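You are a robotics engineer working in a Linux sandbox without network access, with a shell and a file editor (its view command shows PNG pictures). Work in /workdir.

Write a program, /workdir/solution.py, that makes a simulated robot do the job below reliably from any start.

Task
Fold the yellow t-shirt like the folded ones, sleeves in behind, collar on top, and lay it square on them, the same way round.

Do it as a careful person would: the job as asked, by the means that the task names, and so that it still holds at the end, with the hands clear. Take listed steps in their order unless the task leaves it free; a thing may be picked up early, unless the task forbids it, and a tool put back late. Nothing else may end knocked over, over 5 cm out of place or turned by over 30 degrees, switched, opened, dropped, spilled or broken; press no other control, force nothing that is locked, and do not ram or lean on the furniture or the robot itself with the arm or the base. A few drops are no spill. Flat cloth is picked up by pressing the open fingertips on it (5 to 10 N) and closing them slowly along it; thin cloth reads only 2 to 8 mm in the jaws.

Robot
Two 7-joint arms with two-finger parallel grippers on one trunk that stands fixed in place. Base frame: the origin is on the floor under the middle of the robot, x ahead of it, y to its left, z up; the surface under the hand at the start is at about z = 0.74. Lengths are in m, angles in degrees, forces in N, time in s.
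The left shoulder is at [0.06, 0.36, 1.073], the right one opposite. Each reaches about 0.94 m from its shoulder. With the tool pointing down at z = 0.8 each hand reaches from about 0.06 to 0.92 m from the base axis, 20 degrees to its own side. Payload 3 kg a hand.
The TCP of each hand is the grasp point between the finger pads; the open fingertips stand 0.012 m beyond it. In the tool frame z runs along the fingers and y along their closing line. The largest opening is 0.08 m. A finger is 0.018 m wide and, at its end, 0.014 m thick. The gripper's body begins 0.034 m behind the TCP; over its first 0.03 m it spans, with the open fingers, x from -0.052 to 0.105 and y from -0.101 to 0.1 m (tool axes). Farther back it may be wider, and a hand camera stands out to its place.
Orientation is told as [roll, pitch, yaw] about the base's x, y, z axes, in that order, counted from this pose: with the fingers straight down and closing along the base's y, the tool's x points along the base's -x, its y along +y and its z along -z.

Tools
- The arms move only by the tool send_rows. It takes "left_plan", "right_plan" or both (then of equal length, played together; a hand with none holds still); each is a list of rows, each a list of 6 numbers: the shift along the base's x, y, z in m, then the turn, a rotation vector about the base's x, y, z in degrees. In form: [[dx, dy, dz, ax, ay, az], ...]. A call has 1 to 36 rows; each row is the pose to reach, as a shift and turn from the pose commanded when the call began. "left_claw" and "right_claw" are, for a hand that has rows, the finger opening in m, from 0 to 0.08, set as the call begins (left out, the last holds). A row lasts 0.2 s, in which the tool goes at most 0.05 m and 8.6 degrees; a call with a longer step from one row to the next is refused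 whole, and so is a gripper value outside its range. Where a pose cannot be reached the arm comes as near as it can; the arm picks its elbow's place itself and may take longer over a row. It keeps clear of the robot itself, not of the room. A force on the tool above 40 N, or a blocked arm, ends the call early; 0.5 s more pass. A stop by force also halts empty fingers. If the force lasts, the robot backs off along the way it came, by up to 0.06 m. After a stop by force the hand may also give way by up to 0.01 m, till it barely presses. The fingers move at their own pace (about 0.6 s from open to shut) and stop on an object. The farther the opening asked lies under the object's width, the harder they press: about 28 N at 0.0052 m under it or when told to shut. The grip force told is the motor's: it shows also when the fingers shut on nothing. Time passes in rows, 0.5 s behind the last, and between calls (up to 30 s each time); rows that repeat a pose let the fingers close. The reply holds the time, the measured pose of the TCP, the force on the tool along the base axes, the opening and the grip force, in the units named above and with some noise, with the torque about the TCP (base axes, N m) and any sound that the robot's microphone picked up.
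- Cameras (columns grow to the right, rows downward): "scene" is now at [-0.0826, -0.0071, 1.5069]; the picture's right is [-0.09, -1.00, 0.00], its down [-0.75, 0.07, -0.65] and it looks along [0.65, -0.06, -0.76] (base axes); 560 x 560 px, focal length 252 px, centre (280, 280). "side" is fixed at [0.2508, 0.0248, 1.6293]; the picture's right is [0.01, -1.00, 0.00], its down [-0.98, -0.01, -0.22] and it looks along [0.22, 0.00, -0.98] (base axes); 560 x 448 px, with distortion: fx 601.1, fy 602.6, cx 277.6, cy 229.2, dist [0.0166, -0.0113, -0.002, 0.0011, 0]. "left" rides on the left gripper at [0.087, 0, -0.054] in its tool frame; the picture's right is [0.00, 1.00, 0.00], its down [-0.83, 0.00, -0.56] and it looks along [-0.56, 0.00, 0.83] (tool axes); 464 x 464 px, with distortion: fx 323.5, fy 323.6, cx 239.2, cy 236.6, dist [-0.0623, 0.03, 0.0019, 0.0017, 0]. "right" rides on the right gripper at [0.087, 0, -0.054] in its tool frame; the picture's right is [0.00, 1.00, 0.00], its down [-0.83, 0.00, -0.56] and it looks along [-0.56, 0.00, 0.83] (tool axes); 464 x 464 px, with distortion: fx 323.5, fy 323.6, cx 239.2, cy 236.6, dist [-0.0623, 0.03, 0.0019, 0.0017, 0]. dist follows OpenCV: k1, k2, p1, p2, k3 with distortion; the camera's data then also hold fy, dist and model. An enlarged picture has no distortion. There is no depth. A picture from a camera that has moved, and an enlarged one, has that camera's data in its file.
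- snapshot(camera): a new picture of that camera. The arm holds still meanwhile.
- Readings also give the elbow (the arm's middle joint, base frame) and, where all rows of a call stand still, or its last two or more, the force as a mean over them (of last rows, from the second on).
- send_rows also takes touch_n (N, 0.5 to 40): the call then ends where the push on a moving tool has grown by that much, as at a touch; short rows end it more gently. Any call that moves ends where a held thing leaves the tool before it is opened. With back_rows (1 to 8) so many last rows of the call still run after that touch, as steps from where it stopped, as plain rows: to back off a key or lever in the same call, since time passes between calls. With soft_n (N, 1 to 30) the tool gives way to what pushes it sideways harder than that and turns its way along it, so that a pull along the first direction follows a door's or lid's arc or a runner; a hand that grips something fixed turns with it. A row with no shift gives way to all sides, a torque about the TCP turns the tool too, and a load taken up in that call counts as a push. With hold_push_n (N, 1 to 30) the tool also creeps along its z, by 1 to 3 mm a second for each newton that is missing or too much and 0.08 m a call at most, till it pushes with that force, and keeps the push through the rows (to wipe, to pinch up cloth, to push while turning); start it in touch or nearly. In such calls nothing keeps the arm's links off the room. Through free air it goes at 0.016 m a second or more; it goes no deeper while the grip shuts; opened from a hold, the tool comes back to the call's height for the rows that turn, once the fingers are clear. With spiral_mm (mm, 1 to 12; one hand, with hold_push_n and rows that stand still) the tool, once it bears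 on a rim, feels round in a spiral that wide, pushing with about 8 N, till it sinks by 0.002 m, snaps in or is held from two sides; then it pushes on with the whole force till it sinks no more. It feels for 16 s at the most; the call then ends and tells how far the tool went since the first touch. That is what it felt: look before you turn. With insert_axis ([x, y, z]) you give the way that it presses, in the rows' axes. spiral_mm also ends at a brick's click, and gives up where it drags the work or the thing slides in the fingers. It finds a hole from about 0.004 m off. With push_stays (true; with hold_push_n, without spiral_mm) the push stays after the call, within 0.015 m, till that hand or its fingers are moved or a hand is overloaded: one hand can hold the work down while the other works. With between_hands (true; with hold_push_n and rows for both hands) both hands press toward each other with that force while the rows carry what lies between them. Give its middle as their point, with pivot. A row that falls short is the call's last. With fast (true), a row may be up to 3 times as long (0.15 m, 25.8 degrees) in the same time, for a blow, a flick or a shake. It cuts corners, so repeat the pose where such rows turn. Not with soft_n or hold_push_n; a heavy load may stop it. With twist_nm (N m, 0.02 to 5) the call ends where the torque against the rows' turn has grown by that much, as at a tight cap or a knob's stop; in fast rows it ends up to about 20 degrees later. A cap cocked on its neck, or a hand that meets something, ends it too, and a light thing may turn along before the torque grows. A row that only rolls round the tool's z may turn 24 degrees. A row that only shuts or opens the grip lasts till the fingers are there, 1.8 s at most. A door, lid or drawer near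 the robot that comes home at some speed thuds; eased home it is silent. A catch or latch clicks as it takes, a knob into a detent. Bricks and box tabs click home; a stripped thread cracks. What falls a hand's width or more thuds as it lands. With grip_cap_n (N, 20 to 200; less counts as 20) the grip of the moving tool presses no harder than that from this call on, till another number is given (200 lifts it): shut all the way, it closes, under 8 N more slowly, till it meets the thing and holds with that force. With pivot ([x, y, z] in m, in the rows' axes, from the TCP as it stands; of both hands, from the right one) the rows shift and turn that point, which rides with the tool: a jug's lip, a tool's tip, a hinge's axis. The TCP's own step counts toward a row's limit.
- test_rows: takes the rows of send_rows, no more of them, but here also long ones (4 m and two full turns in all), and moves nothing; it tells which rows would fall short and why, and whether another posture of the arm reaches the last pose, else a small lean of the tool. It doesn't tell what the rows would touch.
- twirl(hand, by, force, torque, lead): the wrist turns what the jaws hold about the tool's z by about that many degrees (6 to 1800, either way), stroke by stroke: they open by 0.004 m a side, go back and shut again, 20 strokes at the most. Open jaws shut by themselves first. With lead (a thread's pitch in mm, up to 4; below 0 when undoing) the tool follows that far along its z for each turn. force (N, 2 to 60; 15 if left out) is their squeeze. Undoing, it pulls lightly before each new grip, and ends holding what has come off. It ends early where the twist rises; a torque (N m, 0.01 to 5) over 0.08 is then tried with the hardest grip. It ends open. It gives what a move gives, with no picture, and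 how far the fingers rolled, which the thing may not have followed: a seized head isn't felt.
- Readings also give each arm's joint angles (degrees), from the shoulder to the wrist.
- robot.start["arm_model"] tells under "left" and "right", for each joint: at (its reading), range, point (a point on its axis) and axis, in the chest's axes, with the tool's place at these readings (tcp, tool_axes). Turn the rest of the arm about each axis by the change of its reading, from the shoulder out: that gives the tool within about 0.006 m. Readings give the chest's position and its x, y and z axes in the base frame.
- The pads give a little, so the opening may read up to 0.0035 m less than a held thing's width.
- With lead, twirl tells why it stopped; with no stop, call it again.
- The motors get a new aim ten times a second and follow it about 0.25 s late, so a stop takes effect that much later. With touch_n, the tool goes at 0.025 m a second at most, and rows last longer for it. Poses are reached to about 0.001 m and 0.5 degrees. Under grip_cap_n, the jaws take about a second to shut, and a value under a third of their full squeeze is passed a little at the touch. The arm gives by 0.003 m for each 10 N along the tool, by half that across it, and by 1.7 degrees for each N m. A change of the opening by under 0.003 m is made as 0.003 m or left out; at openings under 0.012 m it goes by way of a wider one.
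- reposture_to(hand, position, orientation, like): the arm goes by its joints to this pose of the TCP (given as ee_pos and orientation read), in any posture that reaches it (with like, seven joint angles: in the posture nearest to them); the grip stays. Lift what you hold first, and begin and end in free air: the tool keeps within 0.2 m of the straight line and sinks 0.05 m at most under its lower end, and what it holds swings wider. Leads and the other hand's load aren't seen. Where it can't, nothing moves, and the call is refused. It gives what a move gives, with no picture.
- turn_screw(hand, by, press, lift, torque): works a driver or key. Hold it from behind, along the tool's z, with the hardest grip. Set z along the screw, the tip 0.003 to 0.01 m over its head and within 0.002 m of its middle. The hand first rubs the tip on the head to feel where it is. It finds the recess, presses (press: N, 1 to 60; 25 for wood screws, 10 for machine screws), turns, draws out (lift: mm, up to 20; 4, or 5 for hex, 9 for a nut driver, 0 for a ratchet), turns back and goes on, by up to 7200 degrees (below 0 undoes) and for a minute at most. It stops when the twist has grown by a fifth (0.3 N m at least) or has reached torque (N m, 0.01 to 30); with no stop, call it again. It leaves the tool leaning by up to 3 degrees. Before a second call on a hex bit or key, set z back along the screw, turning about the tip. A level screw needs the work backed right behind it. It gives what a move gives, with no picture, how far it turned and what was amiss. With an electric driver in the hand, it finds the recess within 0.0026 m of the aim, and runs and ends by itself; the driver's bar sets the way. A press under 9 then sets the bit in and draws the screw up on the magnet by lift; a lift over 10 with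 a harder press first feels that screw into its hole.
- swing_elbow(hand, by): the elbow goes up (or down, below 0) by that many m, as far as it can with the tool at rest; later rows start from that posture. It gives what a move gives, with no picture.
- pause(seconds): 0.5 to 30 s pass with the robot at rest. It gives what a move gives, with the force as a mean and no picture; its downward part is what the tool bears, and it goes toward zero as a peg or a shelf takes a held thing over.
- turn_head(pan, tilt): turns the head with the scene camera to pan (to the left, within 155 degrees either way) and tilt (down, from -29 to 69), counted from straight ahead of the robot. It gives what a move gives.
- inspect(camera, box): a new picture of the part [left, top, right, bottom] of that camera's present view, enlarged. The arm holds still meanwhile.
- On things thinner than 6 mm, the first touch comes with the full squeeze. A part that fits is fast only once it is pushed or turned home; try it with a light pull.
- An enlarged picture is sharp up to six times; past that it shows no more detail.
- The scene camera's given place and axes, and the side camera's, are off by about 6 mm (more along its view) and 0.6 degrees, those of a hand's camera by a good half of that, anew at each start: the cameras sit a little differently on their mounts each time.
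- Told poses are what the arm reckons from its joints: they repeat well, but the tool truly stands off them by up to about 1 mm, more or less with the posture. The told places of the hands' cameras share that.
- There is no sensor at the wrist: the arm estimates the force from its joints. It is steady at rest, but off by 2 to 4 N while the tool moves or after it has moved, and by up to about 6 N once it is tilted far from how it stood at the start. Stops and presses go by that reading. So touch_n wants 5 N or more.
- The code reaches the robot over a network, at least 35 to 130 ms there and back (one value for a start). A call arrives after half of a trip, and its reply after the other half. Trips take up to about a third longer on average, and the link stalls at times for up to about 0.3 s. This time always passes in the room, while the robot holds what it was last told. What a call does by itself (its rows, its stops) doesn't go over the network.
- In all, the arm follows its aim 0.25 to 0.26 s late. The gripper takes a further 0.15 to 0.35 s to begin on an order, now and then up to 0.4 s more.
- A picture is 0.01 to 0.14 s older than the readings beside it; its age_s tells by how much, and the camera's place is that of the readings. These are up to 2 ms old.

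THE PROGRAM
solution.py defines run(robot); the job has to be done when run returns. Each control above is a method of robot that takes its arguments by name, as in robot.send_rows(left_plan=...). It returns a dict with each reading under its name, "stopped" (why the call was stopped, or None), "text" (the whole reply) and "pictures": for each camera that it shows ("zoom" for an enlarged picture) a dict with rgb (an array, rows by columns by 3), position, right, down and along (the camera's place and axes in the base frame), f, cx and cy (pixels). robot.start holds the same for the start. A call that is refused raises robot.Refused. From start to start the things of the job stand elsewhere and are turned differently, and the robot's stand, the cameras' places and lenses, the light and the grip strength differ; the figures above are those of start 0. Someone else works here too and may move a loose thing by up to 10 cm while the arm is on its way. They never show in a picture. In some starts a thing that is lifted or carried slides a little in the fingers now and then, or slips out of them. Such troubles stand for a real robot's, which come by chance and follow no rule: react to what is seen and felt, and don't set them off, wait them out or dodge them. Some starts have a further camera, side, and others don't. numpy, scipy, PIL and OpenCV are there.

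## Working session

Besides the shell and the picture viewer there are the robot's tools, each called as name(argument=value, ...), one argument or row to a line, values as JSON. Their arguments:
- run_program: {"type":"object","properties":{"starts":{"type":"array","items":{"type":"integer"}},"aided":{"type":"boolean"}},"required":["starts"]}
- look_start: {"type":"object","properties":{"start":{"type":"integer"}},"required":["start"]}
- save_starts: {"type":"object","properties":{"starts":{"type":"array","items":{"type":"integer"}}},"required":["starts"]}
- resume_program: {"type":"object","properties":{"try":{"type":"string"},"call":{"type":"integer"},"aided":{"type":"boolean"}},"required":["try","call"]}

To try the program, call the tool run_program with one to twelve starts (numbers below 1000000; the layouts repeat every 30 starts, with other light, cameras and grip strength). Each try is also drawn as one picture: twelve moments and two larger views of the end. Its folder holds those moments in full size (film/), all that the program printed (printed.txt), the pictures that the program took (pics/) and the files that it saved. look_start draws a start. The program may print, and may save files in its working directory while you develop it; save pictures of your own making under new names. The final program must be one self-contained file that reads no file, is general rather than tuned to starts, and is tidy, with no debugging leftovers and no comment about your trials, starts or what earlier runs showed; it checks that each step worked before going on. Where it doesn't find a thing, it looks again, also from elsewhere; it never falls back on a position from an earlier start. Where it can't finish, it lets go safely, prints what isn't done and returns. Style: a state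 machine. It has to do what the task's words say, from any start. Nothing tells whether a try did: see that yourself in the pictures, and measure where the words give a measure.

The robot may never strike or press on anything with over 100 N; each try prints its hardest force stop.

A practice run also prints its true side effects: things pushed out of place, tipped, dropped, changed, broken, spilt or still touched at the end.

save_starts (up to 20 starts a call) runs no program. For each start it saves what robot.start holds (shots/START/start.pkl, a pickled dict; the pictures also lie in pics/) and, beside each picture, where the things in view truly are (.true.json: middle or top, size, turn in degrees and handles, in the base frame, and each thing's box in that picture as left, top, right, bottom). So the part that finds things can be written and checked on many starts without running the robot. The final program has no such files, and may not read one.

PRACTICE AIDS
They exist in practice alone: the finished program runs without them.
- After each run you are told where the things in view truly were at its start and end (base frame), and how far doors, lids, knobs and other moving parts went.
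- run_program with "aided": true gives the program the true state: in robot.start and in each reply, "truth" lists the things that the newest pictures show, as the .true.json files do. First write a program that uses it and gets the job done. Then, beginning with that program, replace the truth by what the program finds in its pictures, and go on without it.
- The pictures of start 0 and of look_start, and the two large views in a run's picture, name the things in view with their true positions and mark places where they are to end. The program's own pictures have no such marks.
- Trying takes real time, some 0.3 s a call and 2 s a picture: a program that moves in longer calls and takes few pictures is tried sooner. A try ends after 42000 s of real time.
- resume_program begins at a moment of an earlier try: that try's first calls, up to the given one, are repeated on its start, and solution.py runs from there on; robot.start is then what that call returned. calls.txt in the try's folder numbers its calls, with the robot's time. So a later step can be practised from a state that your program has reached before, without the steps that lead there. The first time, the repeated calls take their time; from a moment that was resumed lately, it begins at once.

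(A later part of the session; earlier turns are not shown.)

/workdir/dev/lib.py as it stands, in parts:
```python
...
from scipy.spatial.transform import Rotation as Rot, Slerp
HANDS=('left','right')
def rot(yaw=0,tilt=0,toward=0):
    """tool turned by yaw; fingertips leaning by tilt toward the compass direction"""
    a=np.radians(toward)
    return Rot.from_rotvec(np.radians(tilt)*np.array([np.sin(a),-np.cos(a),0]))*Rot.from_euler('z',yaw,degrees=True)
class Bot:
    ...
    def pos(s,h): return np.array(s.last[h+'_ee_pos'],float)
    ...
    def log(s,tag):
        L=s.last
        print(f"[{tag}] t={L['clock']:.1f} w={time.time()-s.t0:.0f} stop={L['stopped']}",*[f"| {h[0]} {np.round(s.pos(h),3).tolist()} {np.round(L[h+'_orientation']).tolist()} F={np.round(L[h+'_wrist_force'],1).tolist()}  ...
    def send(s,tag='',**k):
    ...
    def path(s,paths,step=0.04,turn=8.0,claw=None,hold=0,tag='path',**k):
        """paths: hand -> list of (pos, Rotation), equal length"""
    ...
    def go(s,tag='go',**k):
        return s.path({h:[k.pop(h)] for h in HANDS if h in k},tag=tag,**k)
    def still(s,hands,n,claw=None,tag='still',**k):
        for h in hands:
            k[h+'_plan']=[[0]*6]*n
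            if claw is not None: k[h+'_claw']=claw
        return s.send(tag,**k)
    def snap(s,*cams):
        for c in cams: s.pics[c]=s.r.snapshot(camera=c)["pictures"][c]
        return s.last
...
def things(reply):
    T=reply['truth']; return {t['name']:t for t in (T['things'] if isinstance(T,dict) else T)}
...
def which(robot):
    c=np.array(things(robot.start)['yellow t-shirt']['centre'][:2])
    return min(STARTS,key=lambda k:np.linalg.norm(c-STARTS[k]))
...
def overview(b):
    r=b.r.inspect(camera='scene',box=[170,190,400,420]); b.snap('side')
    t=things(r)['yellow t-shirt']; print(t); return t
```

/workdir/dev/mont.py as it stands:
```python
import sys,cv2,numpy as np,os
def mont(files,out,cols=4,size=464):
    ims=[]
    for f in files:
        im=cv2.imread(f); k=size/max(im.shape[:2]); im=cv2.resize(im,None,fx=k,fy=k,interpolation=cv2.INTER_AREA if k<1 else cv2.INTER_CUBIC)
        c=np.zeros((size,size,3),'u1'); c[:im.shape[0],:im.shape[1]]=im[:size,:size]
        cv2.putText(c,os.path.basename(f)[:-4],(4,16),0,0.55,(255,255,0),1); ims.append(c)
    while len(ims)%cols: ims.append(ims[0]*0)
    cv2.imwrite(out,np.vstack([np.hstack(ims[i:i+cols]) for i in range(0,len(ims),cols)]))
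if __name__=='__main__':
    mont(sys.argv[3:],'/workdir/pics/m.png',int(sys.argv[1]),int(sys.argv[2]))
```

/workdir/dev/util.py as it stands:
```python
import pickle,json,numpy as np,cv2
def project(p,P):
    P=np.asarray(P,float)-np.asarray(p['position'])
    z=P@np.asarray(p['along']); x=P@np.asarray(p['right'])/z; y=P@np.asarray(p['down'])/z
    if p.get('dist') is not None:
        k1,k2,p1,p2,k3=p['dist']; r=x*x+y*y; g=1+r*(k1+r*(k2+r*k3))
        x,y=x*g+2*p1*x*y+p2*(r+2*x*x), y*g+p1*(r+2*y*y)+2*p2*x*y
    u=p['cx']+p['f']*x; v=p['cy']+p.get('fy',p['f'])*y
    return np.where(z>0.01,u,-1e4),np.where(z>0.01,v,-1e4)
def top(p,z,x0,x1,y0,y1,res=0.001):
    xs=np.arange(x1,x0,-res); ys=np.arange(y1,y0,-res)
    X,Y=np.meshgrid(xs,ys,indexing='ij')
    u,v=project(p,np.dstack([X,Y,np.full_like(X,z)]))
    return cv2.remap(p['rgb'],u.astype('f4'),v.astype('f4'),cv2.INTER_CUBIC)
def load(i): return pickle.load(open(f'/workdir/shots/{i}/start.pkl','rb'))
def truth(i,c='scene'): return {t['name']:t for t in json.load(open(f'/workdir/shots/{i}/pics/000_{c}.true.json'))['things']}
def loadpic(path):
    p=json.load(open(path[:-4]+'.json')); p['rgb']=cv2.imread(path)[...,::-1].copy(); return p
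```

View /workdir/pics/m1.png

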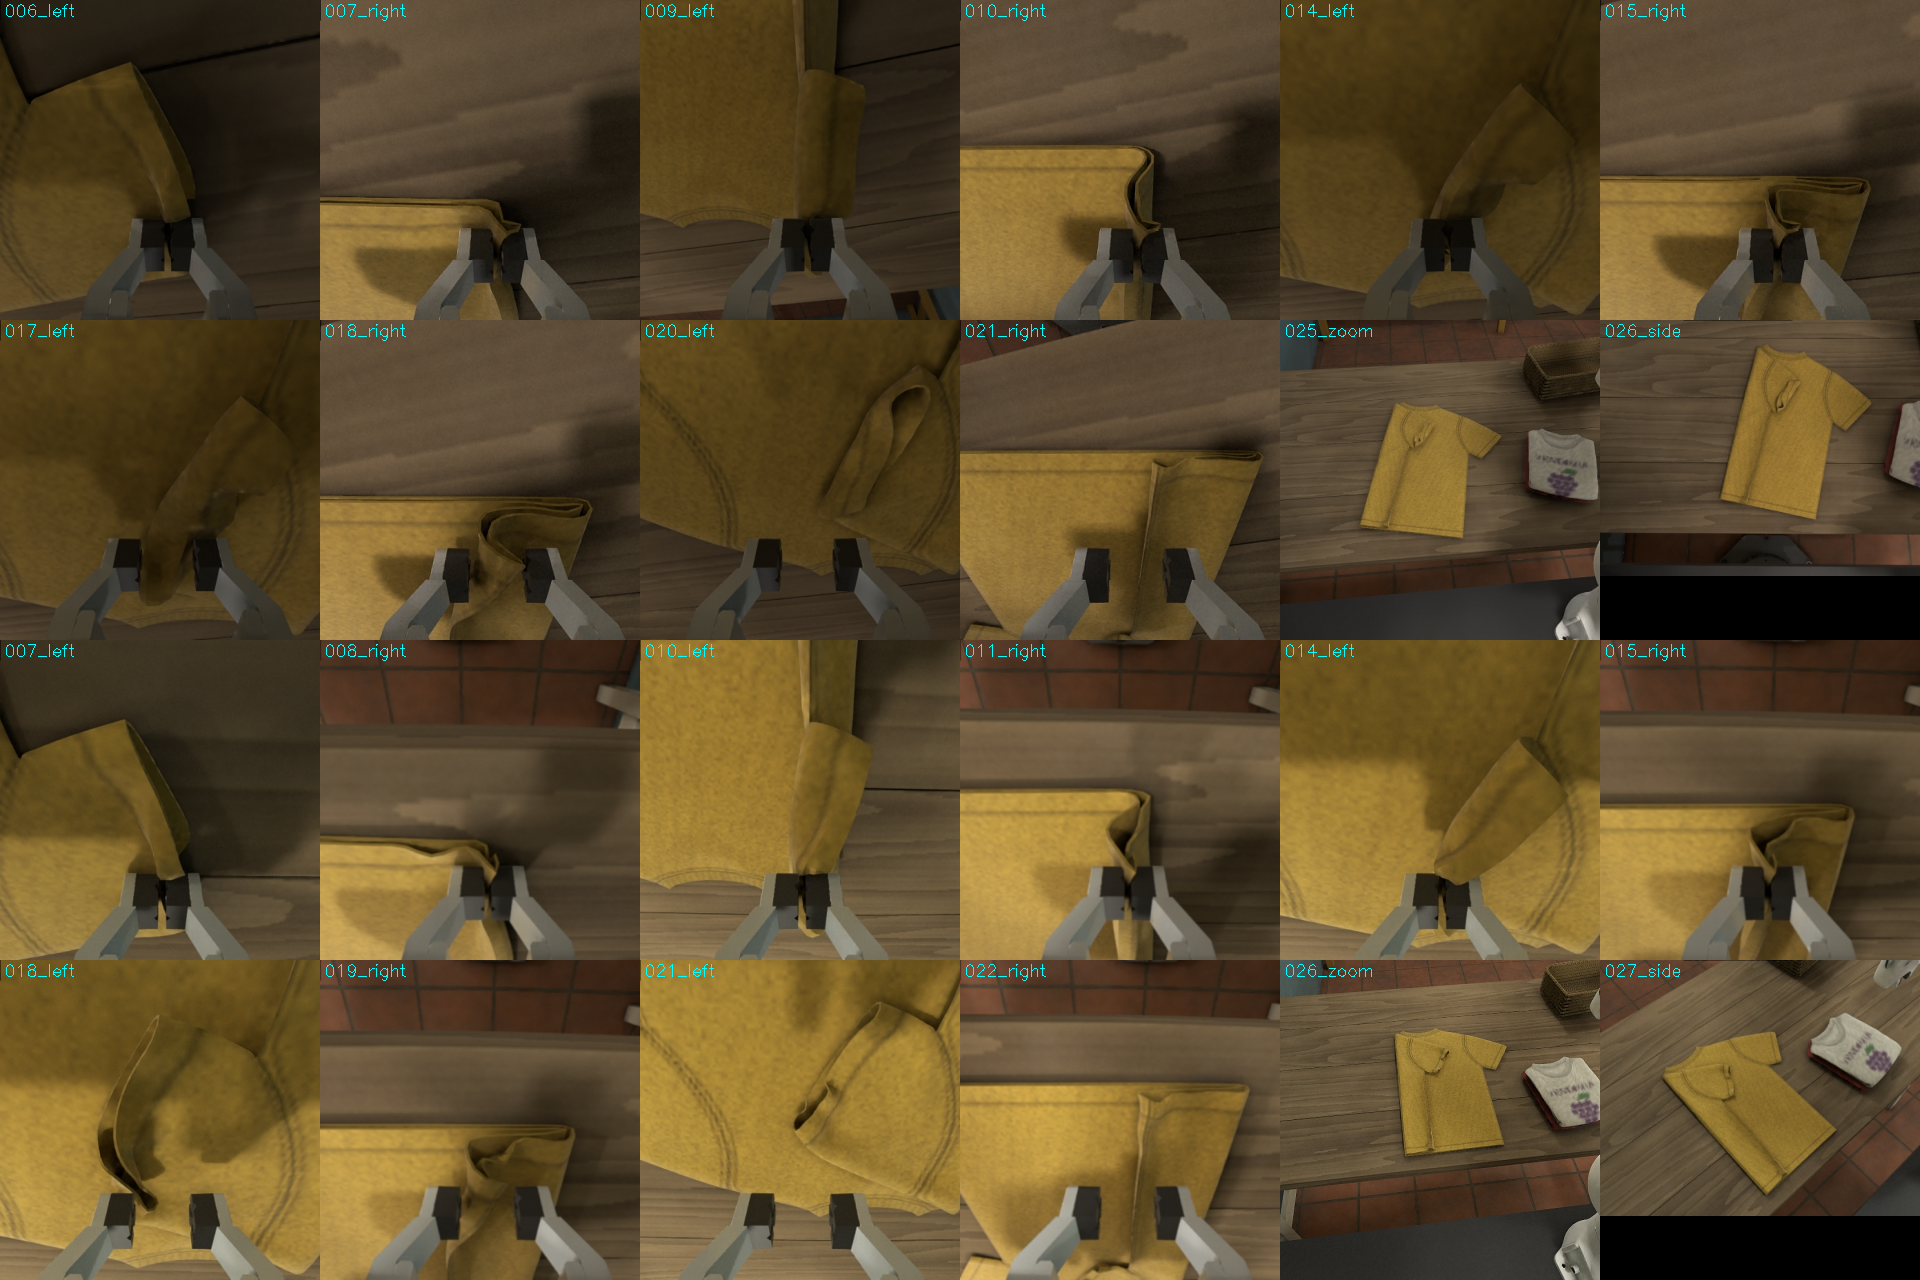

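View /workdir/pics/m.png

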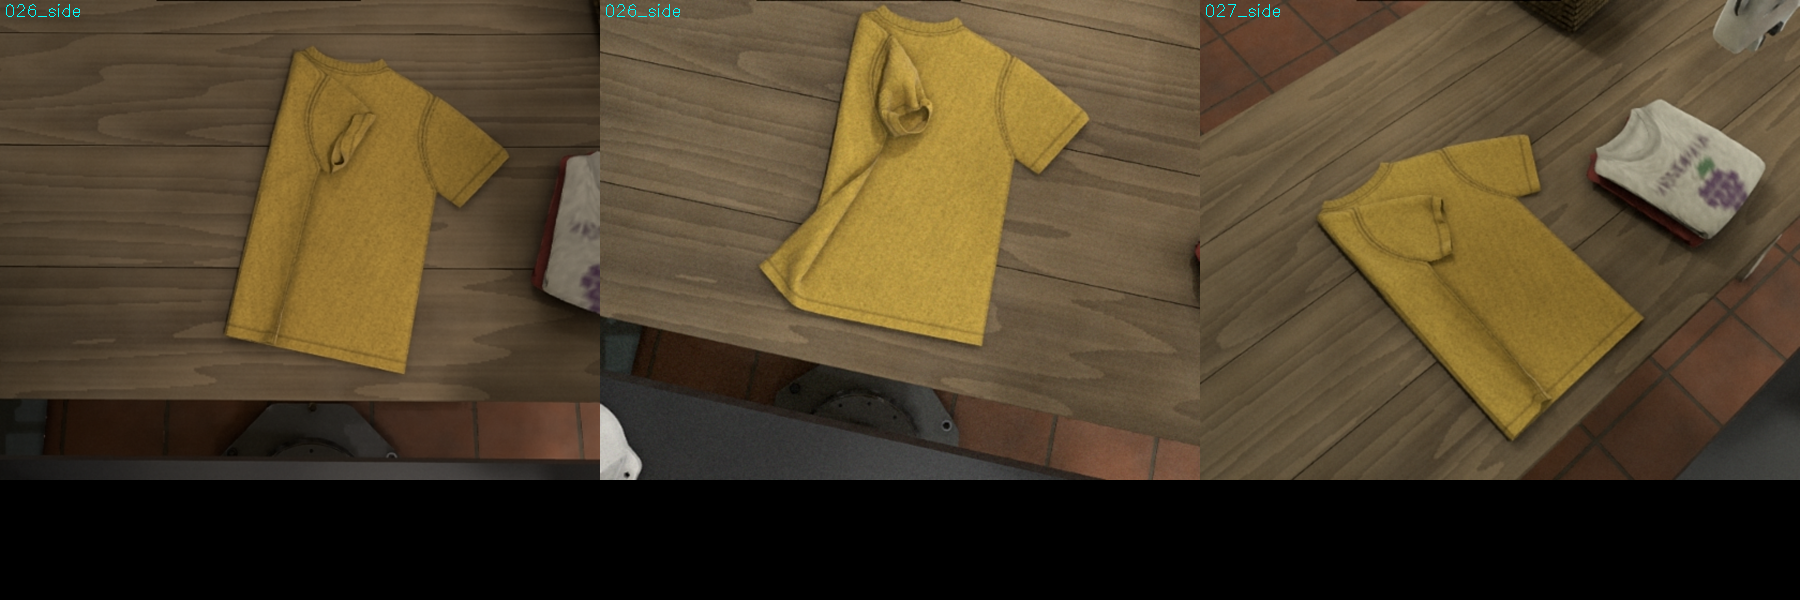

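```bash
cd /workdir; python3 - <<'E'
s=open('dev/lib.py').read()
s=s.replace("HANDS=('left','right')","HANDS=('left','right')\n_LOG=open('log.txt','a')\ndef say(*a): print(*a,file=_LOG,flush=True)")
s=s.replace('        print(f"[{tag}]','        say(f"[{tag}]').replace("print(t); return t","say(t); return t")
s+='''
MODEL=np.array([[0,-.166],[0,.166],[.346,.2525],[.346,-.2525],[.434,0]])
def frame_from(t,idx):
    W=np.array(t['own_corners']+[t['neck']])[idx,:2]; M=MODEL[idx]
    a=M-M.mean(0); c=W-W.mean(0)
    th=np.arctan2((a[:,0]*c[:,1]-a[:,1]*c[:,0]).sum(),(a*c).sum())
    Q=np.array([[np.cos(th),-np.sin(th)],[np.sin(th),np.cos(th)]]); o=W.mean(0)-Q@M.mean(0)
    return (lambda u,v,z: np.array([*(o+Q@[u,v]),z])),np.degrees(th)
def park(b):
    b.go(left=(np.array([0.5,0.42,1.0]),rot(0)),right=(np.array([0.5,-0.45,1.0]),rot(0)),step=0.048,tag='park')
'''
open('dev/lib.py','w').write(s)
E
cat > dev/fold.py <<'E'
def side_fold(b,P,yaw,sg,su=0.345,sv=0.222,sgap=0.036,sang=0,tilt=0,hend=0.012,sweep=0.010,lift=0.7,vf=0.092,opening=0.025,pics=True):
    far,near=('left','right') if sg>0 else ('right','left')
    # inner finger face (u,v), gap, closing direction's angle from v toward u
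    G={near:(0.022,0.166-0.027,0.034,0),far:(su,sv,sgap,sang)}
    def centre(h,z):
        u,v,g,a=G[h]; a=np.radians(a)
        return P(u+g/2*np.sin(a),sg*(v+g/2*np.cos(a)),z),rot(yaw-sg*G[h][3])
    b.go(**{h:centre(h,0.86) for h in HANDS},claw={h:G[h][2] for h in HANDS},step=0.048)
    b.go(**{h:centre(h,0.760) for h in HANDS})
    b.still(HANDS,4,hold_push_n=6,tag='press')
    b.still(HANDS,2,hold_push_n=6,claw=0.0,tag='close')
    if pics: b.snap(far)
    sh=0.015
    def arc(h,a,extra=0,z=None):
        u,v,g,an=G[h]; r=v-vf; f=a/np.pi
        u+=g/2*np.sin(np.radians(an))*(1-f)
        zz=0.754+lift*r*np.sin(a)+hend*f if z is None else z
        return P(u,sg*(vf+sh+(r+0.002)*np.cos(a)-extra),zz),rot(yaw-sg*an*np.cos(a),tilt*f*f,yaw+sg*90)
    b.path({h:[arc(h,a) for a in np.linspace(0,np.pi,13)[1:]] for h in HANDS})
    if pics: b.snap(far)
    b.still(HANDS,1,claw=opening,tag='open')
    b.path({h:[arc(h,np.pi,0.012,0.754+sweep),arc(h,np.pi,0.05,0.754+sweep),arc(h,np.pi,0.06,0.80),arc(h,np.pi,0.06,0.84)] for h in HANDS},step=0.02)
    if pics: b.snap(far)
    b.go(**{h:(b.pos(h)+[0,0,0.06],rot(yaw)) for h in HANDS})
E
cat > dev/e3.py <<'E'
def run(robot):
    b=Bot(robot); k=which(robot)
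    V={0:dict(),1:dict(su=0.352,sv=0.212,sgap=0.04),2:dict(su=0.335,sv=0.205,sgap=0.04),
       3:dict(su=0.336,sv=0.217,sgap=0.034,sang=59),
       4:dict(tilt=18),5:dict(su=0.352,sv=0.212,sgap=0.04,tilt=18),6:dict(su=0.36,sv=0.195,sgap=0.04,sweep=0.007),
       7:dict(su=0.352,sv=0.192,sgap=0.034,sang=40)}[k]
    P,yaw=frame_from(things(robot.start)['yellow t-shirt'],[0,1,2,3,4])
    side_fold(b,P,yaw,1,**V)
    park(b); t=overview(b)
    P,yaw=frame_from(t,[0,3,4])
    side_fold(b,P,yaw,-1,**V)
    park(b); t=overview(b)
E
cat > mk.sh <<'E'
#!/bin/bash
cat dev/lib.py dev/fold.py dev/$1.py > solution.py
E
./mk.sh e3
```

```text
(no output)
```

run_program(
  starts=[0,1,2,3,4,5,6,7],
  aided=true,
)

```text
start 0: the program ran to its end; ended at 44 s after 28 calls; force stops 0; side effects: none; picture: runs/005_start0/film.png
truly, at the start (base frame, m): yellow t-shirt middle [0.536, -0.012, 0.742], its own corners (two of the hem, then the upper outer ends) [[0.277, -0.13, 0.742], [0.341, 0.196, 0.742], [0.698, 0.213, 0.743], [0.6, -0.282, 0.743]], the middle of its top edge [0.735, -0.051, 0.742], 100% lying open; folded white t-shirt middle [0.462, -0.406, 0.771], turned -108.0 degrees; folded red t-shirt middle [0.471, -0.405, 0.75], turned -110.0 degrees
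truly, at the end (base frame, m): yellow t-shirt middle [0.533, 0.019, 0.746], its own corners (two of the hem, then the upper outer ends) [[0.307, 0.023, 0.758], [0.326, 0.058, 0.759], [0.649, 0.2, 0.742], [0.646, 0.04, 0.754]], the middle of its top edge [0.726, -0.043, 0.742], 64% lying open; folded white t-shirt middle [0.462, -0.406, 0.771], turned -108.0 degrees; folded red t-shirt middle [0.471, -0.405, 0.75], turned -110.0 degrees; linen basket middle [0.835, -0.57, 0.785], turned -82.0 degrees

start 1: the program ran to its end; ended at 50 s after 28 calls; force stops 0; side effects: none; picture: runs/005_start1/film.png
truly, at the start (base frame, m): yellow t-shirt middle [0.541, 0.019, 0.742], its own corners (two of the hem, then the upper outer ends) [[0.317, -0.157, 0.742], [0.303, 0.175, 0.742], [0.645, 0.276, 0.743], [0.667, -0.228, 0.743]], the middle of its top edge [0.744, 0.028, 0.742], 100% lying open; folded white t-shirt middle [0.465, -0.525, 0.771], turned -57.0 degrees; folded red t-shirt middle [0.47, -0.52, 0.75], turned -60.0 degrees
truly, at the end (base frame, m): yellow t-shirt middle [0.538, 0.022, 0.747], its own corners (two of the hem, then the upper outer ends) [[0.313, -0.012, 0.758], [0.315, 0.039, 0.757], [0.645, -0.019, 0.759], [0.645, 0.087, 0.76]], the middle of its top edge [0.739, 0.031, 0.742], 51% lying open; folded white t-shirt middle [0.465, -0.525, 0.771], turned -57.0 degrees; folded red t-shirt middle [0.47, -0.52, 0.75], turned -60.0 degrees; linen basket middle [0.835, -0.62, 0.785], turned -82.0 degrees

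start 2: the program ran to its end; ended at 54 s after 28 calls; force stops 0; side effects: none; picture: runs/005_start2/film.png
truly, at the start (base frame, m): yellow t-shirt middle [0.563, -0.078, 0.742], its own corners (two of the hem, then the upper outer ends) [[0.335, -0.248, 0.742], [0.329, 0.084, 0.742], [0.674, 0.176, 0.743], [0.682, -0.328, 0.743]], the middle of its top edge [0.766, -0.074, 0.742], 100% lying open; folded white t-shirt middle [0.464, -0.439, 0.771], turned -81.0 degrees; folded red t-shirt middle [0.475, -0.427, 0.75], turned -83.0 degrees
truly, at the end (base frame, m): yellow t-shirt middle [0.56, -0.071, 0.747], its own corners (two of the hem, then the upper outer ends) [[0.338, -0.09, 0.757], [0.33, -0.058, 0.758], [0.668, -0.13, 0.757], [0.665, -0.01, 0.768]], the middle of its top edge [0.76, -0.062, 0.742], 50% lying open; folded white t-shirt middle [0.464, -0.439, 0.771], turned -81.0 degrees; folded red t-shirt middle [0.475, -0.427, 0.75], turned -83.0 degrees

start 3: the program ran to its end; ended at 50 s after 28 calls; force stops 0; side effects: none; picture: runs/005_start3/film.png
truly, at the start (base frame, m): yellow t-shirt middle [0.562, -0.081, 0.742], its own corners (two of the hem, then the upper outer ends) [[0.357, -0.28, 0.742], [0.309, 0.05, 0.742], [0.639, 0.186, 0.743], [0.713, -0.314, 0.743]], the middle of its top edge [0.763, -0.051, 0.742], 100% lying open; folded white t-shirt middle [0.558, -0.566, 0.771], turned -108.0 degrees; folded red t-shirt middle [0.568, -0.564, 0.75], turned -110.0 degrees
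truly, at the end (base frame, m): yellow t-shirt middle [0.568, -0.073, 0.747], its own corners (two of the hem, then the upper outer ends) [[0.348, -0.128, 0.756], [0.357, 0.047, 0.743], [0.666, -0.117, 0.755], [0.668, 0.002, 0.757]], the middle of its top edge [0.767, -0.047, 0.742], 56% lying open; folded white t-shirt middle [0.558, -0.566, 0.771], turned -108.0 degrees; folded red t-shirt middle [0.568, -0.564, 0.75], turned -110.0 degrees

start 4: the program ran to its end; ended at 49 s after 28 calls; force stops 0; side effects: none; picture: runs/005_start4/film.png
truly, at the start (base frame, m): yellow t-shirt middle [0.538, -0.033, 0.742], its own corners (two of the hem, then the upper outer ends) [[0.324, -0.222, 0.742], [0.291, 0.11, 0.742], [0.628, 0.229, 0.743], [0.677, -0.273, 0.743]], the middle of its top edge [0.74, -0.013, 0.742], 100% lying open; folded white t-shirt middle [0.496, -0.503, 0.771], turned -117.0 degrees; folded red t-shirt middle [0.505, -0.499, 0.75], turned -119.0 degrees
truly, at the end (base frame, m): yellow t-shirt middle [0.538, -0.007, 0.744], its own corners (two of the hem, then the upper outer ends) [[0.32, -0.094, 0.751], [0.295, 0.104, 0.742], [0.627, 0.214, 0.741], [0.645, 0.023, 0.755]], the middle of its top edge [0.741, -0.017, 0.742], 80% lying open; folded white t-shirt middle [0.496, -0.503, 0.771], turned -117.0 degrees; folded red t-shirt middle [0.505, -0.499, 0.75], turned -119.0 degrees; linen basket middle [0.835, -0.62, 0.785], turned -82.0 degrees

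start 5: the program ran to its end; ended at 38 s after 28 calls; force stops 0; side effects: none; picture: runs/005_start5/film.png
truly, at the start (base frame, m): yellow t-shirt middle [0.508, -0.012, 0.742], its own corners (two of the hem, then the upper outer ends) [[0.256, -0.145, 0.742], [0.301, 0.185, 0.742], [0.656, 0.223, 0.743], [0.588, -0.277, 0.743]], the middle of its top edge [0.709, -0.039, 0.742], 100% lying open; folded white t-shirt middle [0.454, -0.436, 0.771], turned -79.0 degrees; folded red t-shirt middle [0.465, -0.423, 0.75], turned -82.0 degrees
truly, at the end (base frame, m): yellow t-shirt middle [0.518, 0.0, 0.746], its own corners (two of the hem, then the upper outer ends) [[0.294, 0.0, 0.75], [0.296, 0.065, 0.758], [0.617, -0.057, 0.756], [0.631, 0.007, 0.757]], the middle of its top edge [0.717, -0.025, 0.742], 56% lying open; folded white t-shirt middle [0.454, -0.436, 0.771], turned -79.0 degrees; folded red t-shirt middle [0.465, -0.423, 0.75], turned -82.0 degrees

start 6: the program ran to its end; ended at 48 s after 28 calls; force stops 0; side effects: none; picture: runs/005_start6/film.png
truly, at the start (base frame, m): yellow t-shirt middle [0.515, -0.051, 0.742], its own corners (two of the hem, then the upper outer ends) [[0.303, -0.242, 0.742], [0.267, 0.089, 0.742], [0.601, 0.212, 0.743], [0.657, -0.289, 0.743]], the middle of its top edge [0.717, -0.029, 0.742], 100% lying open; folded white t-shirt middle [0.462, -0.502, 0.771], turned -62.0 degrees; folded red t-shirt middle [0.469, -0.497, 0.75], turned -65.0 degrees
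truly, at the end (base frame, m): yellow t-shirt middle [0.517, -0.024, 0.747], its own corners (two of the hem, then the upper outer ends) [[0.3, -0.078, 0.75], [0.283, 0.014, 0.748], [0.636, -0.004, 0.749], [0.641, -0.008, 0.756]], the middle of its top edge [0.716, 0.002, 0.742], 53% lying open; folded white t-shirt middle [0.462, -0.502, 0.771], turned -62.0 degrees; folded red t-shirt middle [0.469, -0.497, 0.75], turned -65.0 degrees; linen basket middle [0.835, -0.62, 0.785], turned -82.0 degrees

start 7: the program ran to its end; ended at 48 s after 28 calls; force stops 0; side effects: none; picture: runs/005_start7/film.png
truly, at the start (base frame, m): yellow t-shirt middle [0.546, -0.055, 0.742], its own corners (two of the hem, then the upper outer ends) [[0.317, -0.225, 0.742], [0.312, 0.108, 0.742], [0.657, 0.199, 0.743], [0.665, -0.305, 0.743]], the middle of its top edge [0.749, -0.052, 0.742], 100% lying open; folded white t-shirt middle [0.418, -0.55, 0.771], turned -74.0 degrees; folded red t-shirt middle [0.427, -0.539, 0.75], turned -77.0 degrees
truly, at the end (base frame, m): yellow t-shirt middle [0.547, -0.043, 0.748], its own corners (two of the hem, then the upper outer ends) [[0.322, -0.05, 0.748], [0.324, -0.031, 0.751], [0.624, -0.105, 0.755], [0.619, 0.024, 0.758]], the middle of its top edge [0.748, -0.034, 0.742], 45% lying open; folded white t-shirt middle [0.418, -0.55, 0.771], turned -74.0 degrees; folded red t-shirt middle [0.427, -0.539, 0.75], turned -77.0 degrees; linen basket middle [0.835, -0.62, 0.785], turned -82.0 degrees
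```

```bash
cd /workdir; ls runs/005_start0 runs/005_start0/pics | grep -v json | tr '\n' ' '; grep -h close runs/005_start*/log.txt | sed 's/\[[-0-9., ]*\] //g'; grep -c 'stop=[^N]' runs/005_start*/log.txt
```

```text
runs/005_start0: calls.txt film film.png log.txt pics printed.txt solution.py  runs/005_start0/pics: 000_left.png 000_right.png 000_scene.png 000_side.png 007_left.png 009_left.png 013_left.png 016_zoom.png 017_side.png 023_right.png 026_right.png 030_right.png 034_zoom.png 035_side.png [close] t=10.9 w=182 stop=None | l F=gap=0.0000 g=12.1 | r F=gap=0.0038 g=28.5
[close] t=29.2 w=375 stop=None | l F=gap=0.0034 g=28.3 | r F=gap=0.0019 g=22.3
[close] t=7.9 w=76 stop=None | l F=gap=0.0027 g=35.0 | r F=gap=0.0022 g=35.1
[close] t=34.5 w=449 stop=None | l F=gap=0.0036 g=35.0 | r F=gap=0.0042 g=9.6
[close] t=11.6 w=193 stop=None | l F=gap=0.0043 g=11.5 | r F=gap=0.0036 g=34.8
[close] t=37.8 w=492 stop=None | l F=gap=0.0030 g=35.4 | r F=gap=0.0043 g=11.8
[close] t=7.9 w=97 stop=None | l F=gap=0.0034 g=31.7 | r F=gap=0.0000 g=25.3
[close] t=35.5 w=381 stop=None | l F=gap=0.0037 g=32.7 | r F=gap=0.0031 g=31.7
[close] t=11.4 w=188 stop=None | l F=gap=0.0000 g=8.9 | r F=gap=0.0000 g=18.3
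[close] t=36.8 w=417 stop=None | l F=gap=0.0036 g=24.1 | r F=gap=0.0032 g=7.9
[close] t=7.3 w=94 stop=None | l F=gap=0.0034 g=25.7 | r F=gap=0.0038 g=26.5
[close] t=26.6 w=310 stop=None | l F=gap=0.0030 g=26.2 | r F=gap=0.0022 g=25.8
[close] t=11.2 w=184 stop=None | l F=gap=0.0042 g=12.2 | r F=gap=0.0000 g=25.3
[close] t=35.4 w=515 stop=None | l F=gap=0.0033 g=33.5 | r F=gap=0.0039 g=10.3
[close] t=7.0 w=72 stop=None | l F=gap=0.0022 g=42.9 | r F=gap=0.0028 g=42.8
[close] t=34.2 w=399 stop=None | l F=gap=0.0031 g=42.8 | r F=gap=0.0034 g=42.6
runs/005_start0/log.txt:0
runs/005_start1/log.txt:0
runs/005_start2/log.txt:0
runs/005_start3/log.txt:0
runs/005_start4/log.txt:0
runs/005_start5/log.txt:1
runs/005_start6/log.txt:0
runs/005_start7/log.txt:0
```

```bash
cd /workdir; cat > dev/tops.py <<'E'
import sys,glob; sys.path.insert(0,'/workdir/dev')
from util import *
def yel(im):
    h=cv2.cvtColor(im,cv2.COLOR_RGB2HSV); return (h[...,0]>15)&(h[...,0]<35)&(h[...,1]>150)&(h[...,2]>70)
def crop(f,H=0.52,W=0.40,res=0.0012,z=0.75):
    p=loadpic(f); im=top(p,z,0.15,0.95,-0.8,0.6,0.004); m=cv2.morphologyEx(yel(im).astype('u1'),cv2.MORPH_OPEN,np.ones((5,5)))
    r,c=np.nonzero(m)
    if len(r)==0: x,y=0.5,0
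    else: x=0.95-0.004*(np.percentile(r,1)+np.percentile(r,99))/2; y=0.6-0.004*(np.percentile(c,1)+np.percentile(c,99))/2
    im=top(p,z,x-H/2,x+H/2,y-W/2,y+W/2,res)[:int(H/res),:int(W/res),::-1].copy()
    cv2.putText(im,f.split('/')[1].replace('start','s')+' '+f.split('/')[-1][:-4],(3,14),0,0.45,(255,255,0),1); return im
def grid(ims,cols,out='/workdir/pics/m.png'):
    while len(ims)%cols: ims.append(ims[0]*0)
    cv2.imwrite(out,np.vstack([np.hstack(ims[i:i+cols]) for i in range(0,len(ims),cols)]))
if __name__=='__main__':
    cols=int(sys.argv[1]); H,W,res,z=map(float,sys.argv[2].split(','))
    grid([crop(f,H,W,res,z) for f in sys.argv[3:]],cols)
E
python3 dev/tops.py 4 0.52,0.42,0.001,0.75 $(for d in runs/005_start*; do ls $d/pics/*side.png | tail -1; done); cp pics/m.png pics/m1.png; python3 dev/mont.py 8 240 $(for d in runs/005_start*; do ls $d/pics/*left.png | sed -n 2p; done) $(for d in runs/005_start*; do ls $d/pics/*right.png | sed -n 2p; done); cut -c1-230 runs/005_start5/log.txt | grep -A2 -B1 'stop=[^N]'; grep -h -E 'press|close' runs/005_start[034]/log.txt | cut -c1-230
```

```text
[go] t=34.8 w=444 stop=None | l [0.309, 0.022, 0.899] [0.0, 0.0, -14.0] F=[-1.8, 1.3, -1.3] gap=0.0250 g=0.2 | r [0.647, 0.014, 0.899] [-0.0, 0.0, -13.0] F=[0.5, 0.1, 0.4] gap=0.0251 g=0.0
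[park] t=37.6 w=449 stop=stopped in row 8 (left hand): the arm was blocked (forearm on something outside); the commanded pose is now the measured one | l [0.41, 0.232, 0.953] [-0.0, -0.0, -7.0] F=[-0.2, 2.3, -0.9] gap=0.0250 g=0.0
{'name': 'yellow t-shirt', 'centre': [0.518, 0.0, 0.746], 'corners': [[0.278, -0.054, 0.752], [0.692, -0.122, 0.747], [0.724, 0.064, 0.75], [0.304, 0.127, 0.748]], 'top_z': 0.765, 'own_corners': [[0.294, 0.0, 0.75], [0.296, 0.065,
[press] t=5.1 w=33 stop=None | l [0.695, 0.201, 0.754] [-0.0, -0.0, -11.0] F=[-1.7, 0.3, 6.3] gap=0.0365 g=0.0 | r [0.363, 0.181, 0.754] [-0.0, 0.0, -11.0] F=[-0.3, -1.5, 8.3] gap=0.0343 g=1.0
[close] t=10.9 w=182 stop=None | l [0.695, 0.201, 0.754] [-0.0, -0.0, -11.0] F=[-0.3, -2.7, 6.3] gap=0.0000 g=12.1 | r [0.363, 0.182, 0.754] [0.0, -0.0, -11.0] F=[1.2, -0.6, 6.9] gap=0.0038 g=28.5
[press] t=27.3 w=345 stop=None | l [0.302, -0.106, 0.754] [-0.0, -0.0, -11.0] F=[-1.9, -2.3, 4.8] gap=0.0338 g=0.0 | r [0.603, -0.249, 0.754] [0.0, -0.0, -10.0] F=[-2.0, -0.4, 8.2] gap=0.0358 g=0.0
[close] t=29.2 w=375 stop=None | l [0.302, -0.106, 0.754] [-0.0, -0.0, -11.0] F=[-1.4, -0.8, 5.9] gap=0.0034 g=28.3 | r [0.604, -0.249, 0.754] [0.0, 0.0, -11.0] F=[0.5, -0.3, 6.3] gap=0.0019 g=22.3
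[press] t=5.3 w=35 stop=None | l [0.648, 0.159, 0.754] [-0.0, 0.0, -51.0] F=[-1.6, 3.1, 6.8] gap=0.0343 g=0.5 | r [0.333, 0.042, 0.757] [-0.0, -0.0, 8.0] F=[0.6, -0.2, 3.6] gap=0.0337 g=0.1
[close] t=7.9 w=97 stop=None | l [0.648, 0.158, 0.755] [0.0, 0.0, -51.0] F=[-0.3, 2.1, 6.3] gap=0.0034 g=31.7 | r [0.332, 0.042, 0.755] [-0.0, -0.0, 8.0] F=[1.1, -0.9, 5.5] gap=0.0000 g=25.3
[press] t=33.8 w=348 stop=None | l [0.383, -0.25, 0.755] [0.0, 0.0, 8.0] F=[0.9, 0.7, 5.5] gap=0.0343 g=0.1 | r [0.718, -0.274, 0.756] [-0.0, 0.0, 67.0] F=[0.5, 0.4, 1.5] gap=0.0340 g=0.0
[close] t=35.5 w=381 stop=None | l [0.383, -0.25, 0.755] [0.0, -0.0, 8.0] F=[1.6, 2.0, 5.4] gap=0.0037 g=32.7 | r [0.718, -0.274, 0.755] [-0.0, 0.0, 67.0] F=[-2.0, 0.0, 7.0] gap=0.0031 g=31.7
[press] t=5.6 w=38 stop=None | l [0.627, 0.217, 0.755] [-0.0, 0.0, 6.0] F=[-0.1, 0.7, 1.9] gap=0.0362 g=0.1 | r [0.315, 0.101, 0.756] [0.0, 0.0, 6.0] F=[1.9, -1.4, 2.3] gap=0.0338 g=0.0
[close] t=11.4 w=188 stop=None | l [0.628, 0.217, 0.754] [-0.0, -0.0, 6.0] F=[0.0, -0.5, 6.5] gap=0.0000 g=8.9 | r [0.315, 0.101, 0.754] [0.0, 0.0, 6.0] F=[1.3, -2.6, 7.7] gap=0.0000 g=18.3
[press] t=31.0 w=307 stop=None | l [0.349, -0.2, 0.755] [0.0, -0.0, 5.0] F=[1.1, 0.6, 3.1] gap=0.0340 g=0.1 | r [0.679, -0.252, 0.754] [0.0, -0.0, 5.0] F=[-0.4, 0.2, 5.3] gap=0.0358 g=0.1
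[close] t=36.8 w=417 stop=None | l [0.349, -0.2, 0.755] [0.0, -0.0, 5.0] F=[-0.2, 2.0, 7.2] gap=0.0036 g=24.1 | r [0.678, -0.251, 0.754] [-0.0, 0.0, 6.0] F=[-0.1, 1.0, 5.0] gap=0.0032 g=7.9
```

View /workdir/pics/m1.png

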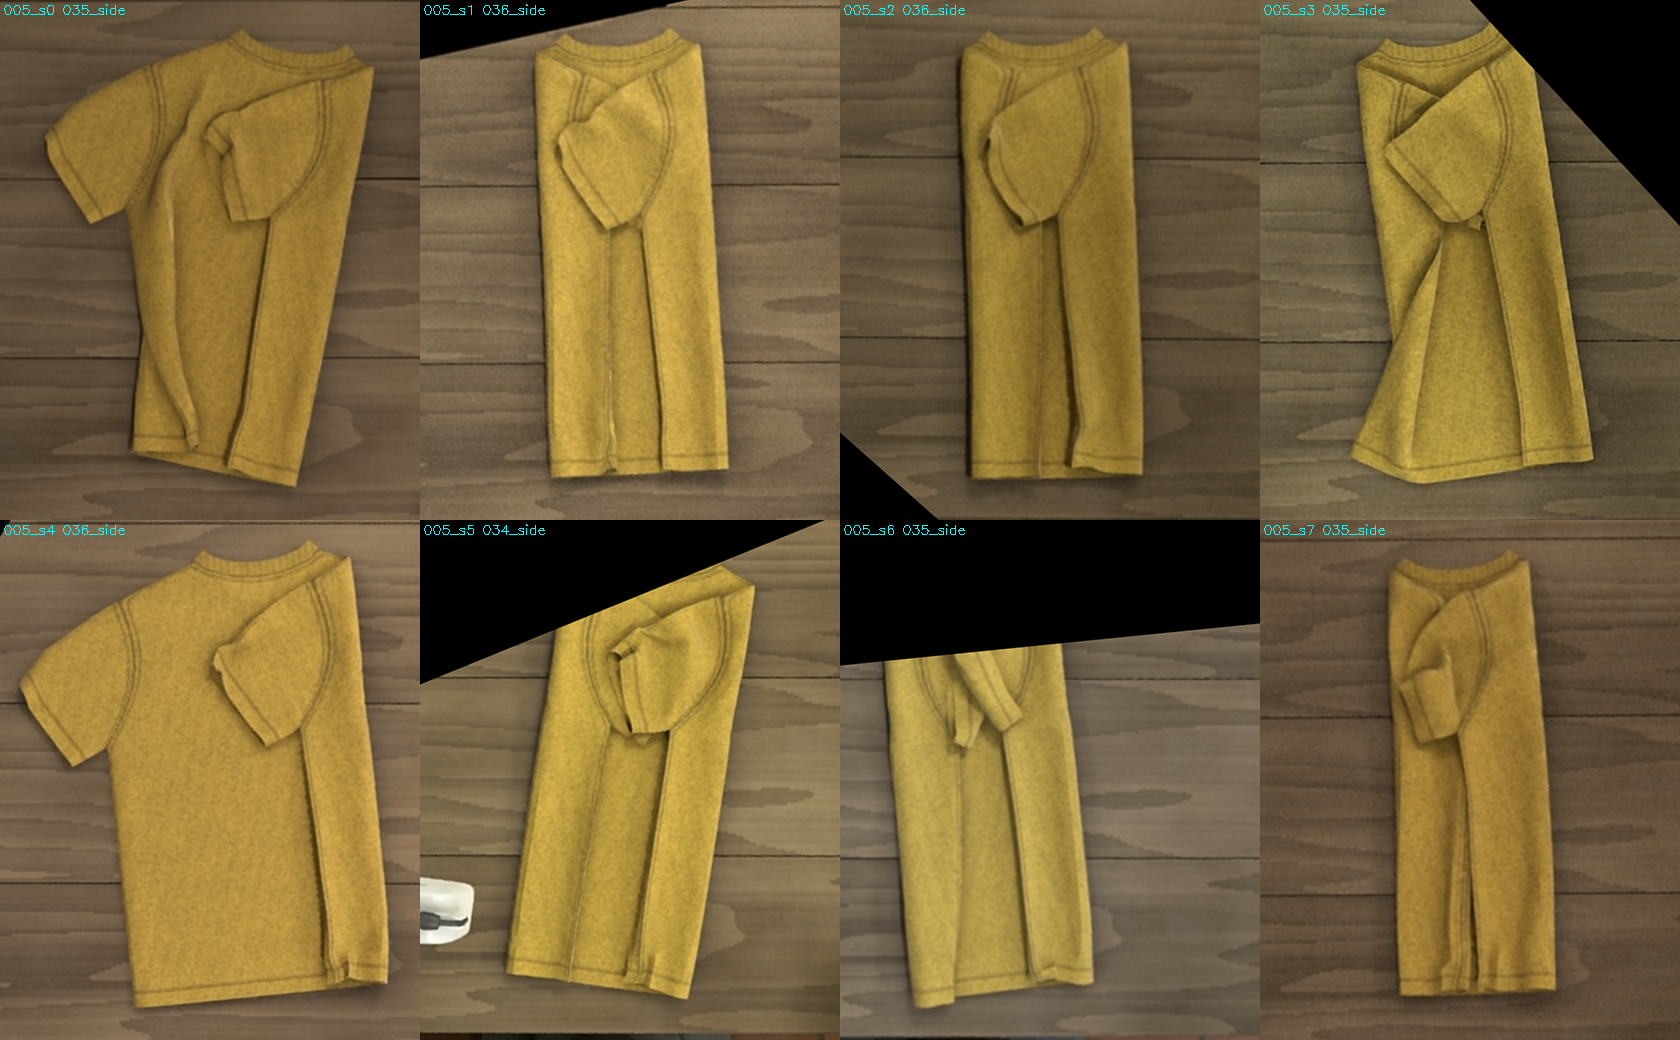

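View /workdir/pics/m.png

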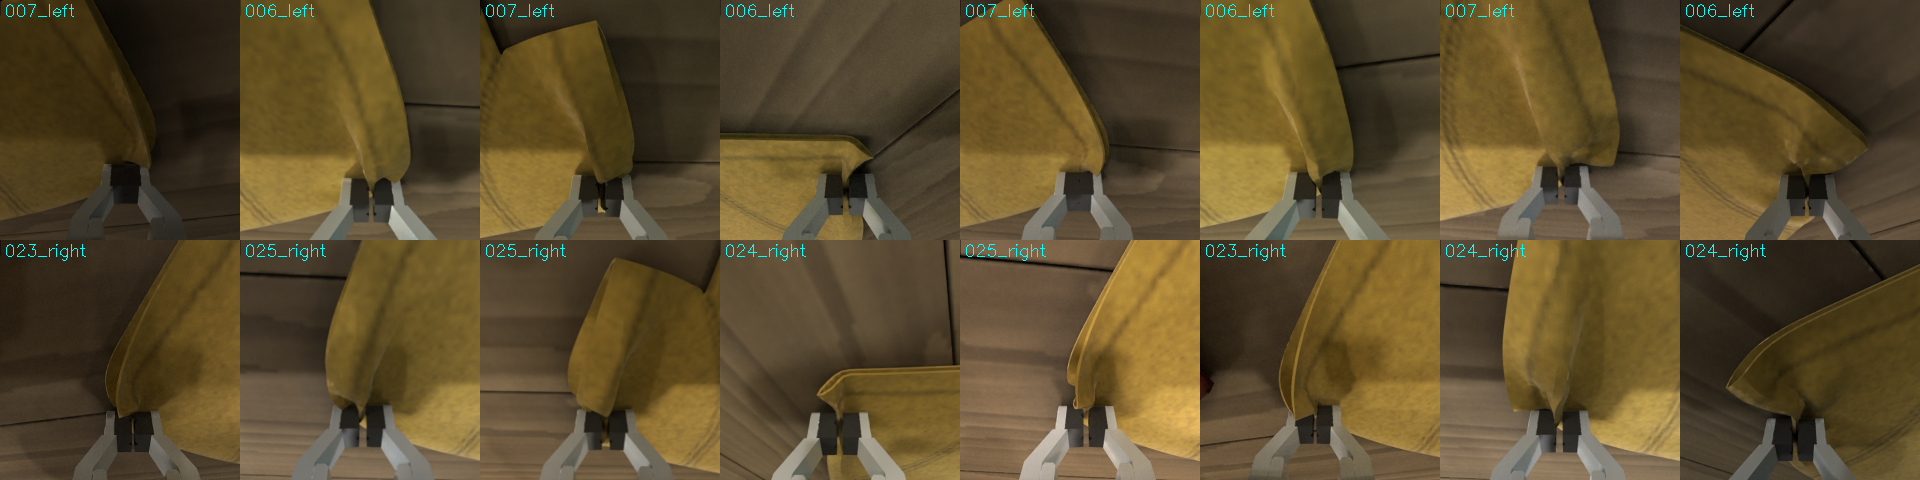

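```bash
cd /workdir; ls runs/005_start5/film; python3 dev/mont.py 4 460 runs/005_start5/film/{07,09,10,11}*; grep -B3 'stop=[^N]' runs/005_start5/log.txt; python3 - <<'E'
import sys; sys.path.insert(0,'dev')
from util import *
for i in range(0,40): print(i,load(i)['pictures']['side']['position'].round(2).tolist(),end='; ')
E
```

```text
00_0s.png
01_7s.png
02_7s.png
03_14s.png
04_19s.png
05_19s.png
06_24s.png
07_24s.png
08_30s.png
09_35s.png
10_35s.png
11_38s.png
[open] t=31.7 w=408 stop=None | l [0.294, -0.037, 0.764] [-18.0, 0.0, -14.0] F=[-1.0, 0.5, 0.2] gap=0.0250 g=0.0 | r [0.633, -0.046, 0.764] [-18.0, 0.0, -14.0] F=[-0.6, -2.0, 3.8] gap=0.0248 g=0.0
[path] t=33.6 w=441 stop=None | l [0.309, 0.022, 0.84] [-18.0, -0.0, -13.0] F=[0.5, 0.3, -0.2] gap=0.0250 g=0.0 | r [0.647, 0.014, 0.838] [-18.0, 0.0, -14.0] F=[-0.3, 0.4, 0.2] gap=0.0251 g=0.0
[go] t=34.8 w=444 stop=None | l [0.309, 0.022, 0.899] [0.0, 0.0, -14.0] F=[-1.8, 1.3, -1.3] gap=0.0250 g=0.2 | r [0.647, 0.014, 0.899] [-0.0, 0.0, -13.0] F=[0.5, 0.1, 0.4] gap=0.0251 g=0.0
[park] t=37.6 w=449 stop=stopped in row 8 (left hand): the arm was blocked (forearm on something outside); the commanded pose is now the measured one | l [0.41, 0.232, 0.953] [-0.0, -0.0, -7.0] F=[-0.2, 2.3, -0.9] gap=0.0250 g=0.0 | r [0.568, -0.234, 0.953] [0.0, -0.0, -6.0] F=[-1.0, -0.4, 0.7] gap=0.0251 g=0.1
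0 [0.25, 0.02, 1.63]; 1 [0.32, -0.02, 1.62]; 2 [0.21, 0.14, 1.57]; 3 [0.56, -0.18, 1.68]; 4 [0.29, 0.06, 1.64]; 5 [0.48, 0.06, 1.62]; 6 [0.62, 0.0, 1.63]; 7 [0.26, -0.07, 1.65]; 8 [0.23, -0.11, 1.67]; 9 [0.38, -0.03, 1.66]; 10 [0.53, 0.08, 1.63]; 11 [0.62, 0.01, 1.66]; 12 [0.71, 0.09, 1.62]; 13 [0.25, -0.23, 1.63]; 14 [0.62, 0.03, 1.64]; 15 [0.19, -0.11, 1.58]; 16 [0.29, 0.24, 1.61]; 17 [0.28, 0.14, 1.67]; 18 [0.14, -0.12, 1.62]; 19 [0.35, -0.27, 1.62]; 20 [0.3, -0.03, 1.65]; 21 [0.24, 0.18, 1.62]; 22 [0.17, -0.11, 1.63]; 23 [0.56, 0.07, 1.69]; 24 [0.58, 0.09, 1.69]; 25 [0.16, 0.1, 1.63]; 26 [0.25, -0.17, 1.67]; 27 [0.22, 0.28, 1.65]; 28 [0.26, 0.25, 1.63]; 29 [0.51, -0.13, 1.69]; 30 [0.16, 0.2, 1.57]; 31 [0.36, -0.17, 1.66]; 32 [0.34, -0.04, 1.64]; 33 [0.2, -0.13, 1.55]; 34 [0.64, 0.05, 1.68]; 35 [0.71, 0.11, 1.6]; 36 [0.53, 0.01, 1.63]; 37 [0.67, 0.18, 1.6]; 38 [0.46, -0.14, 1.69]; 39 [0.52, 0.11, 1.63]; 
```

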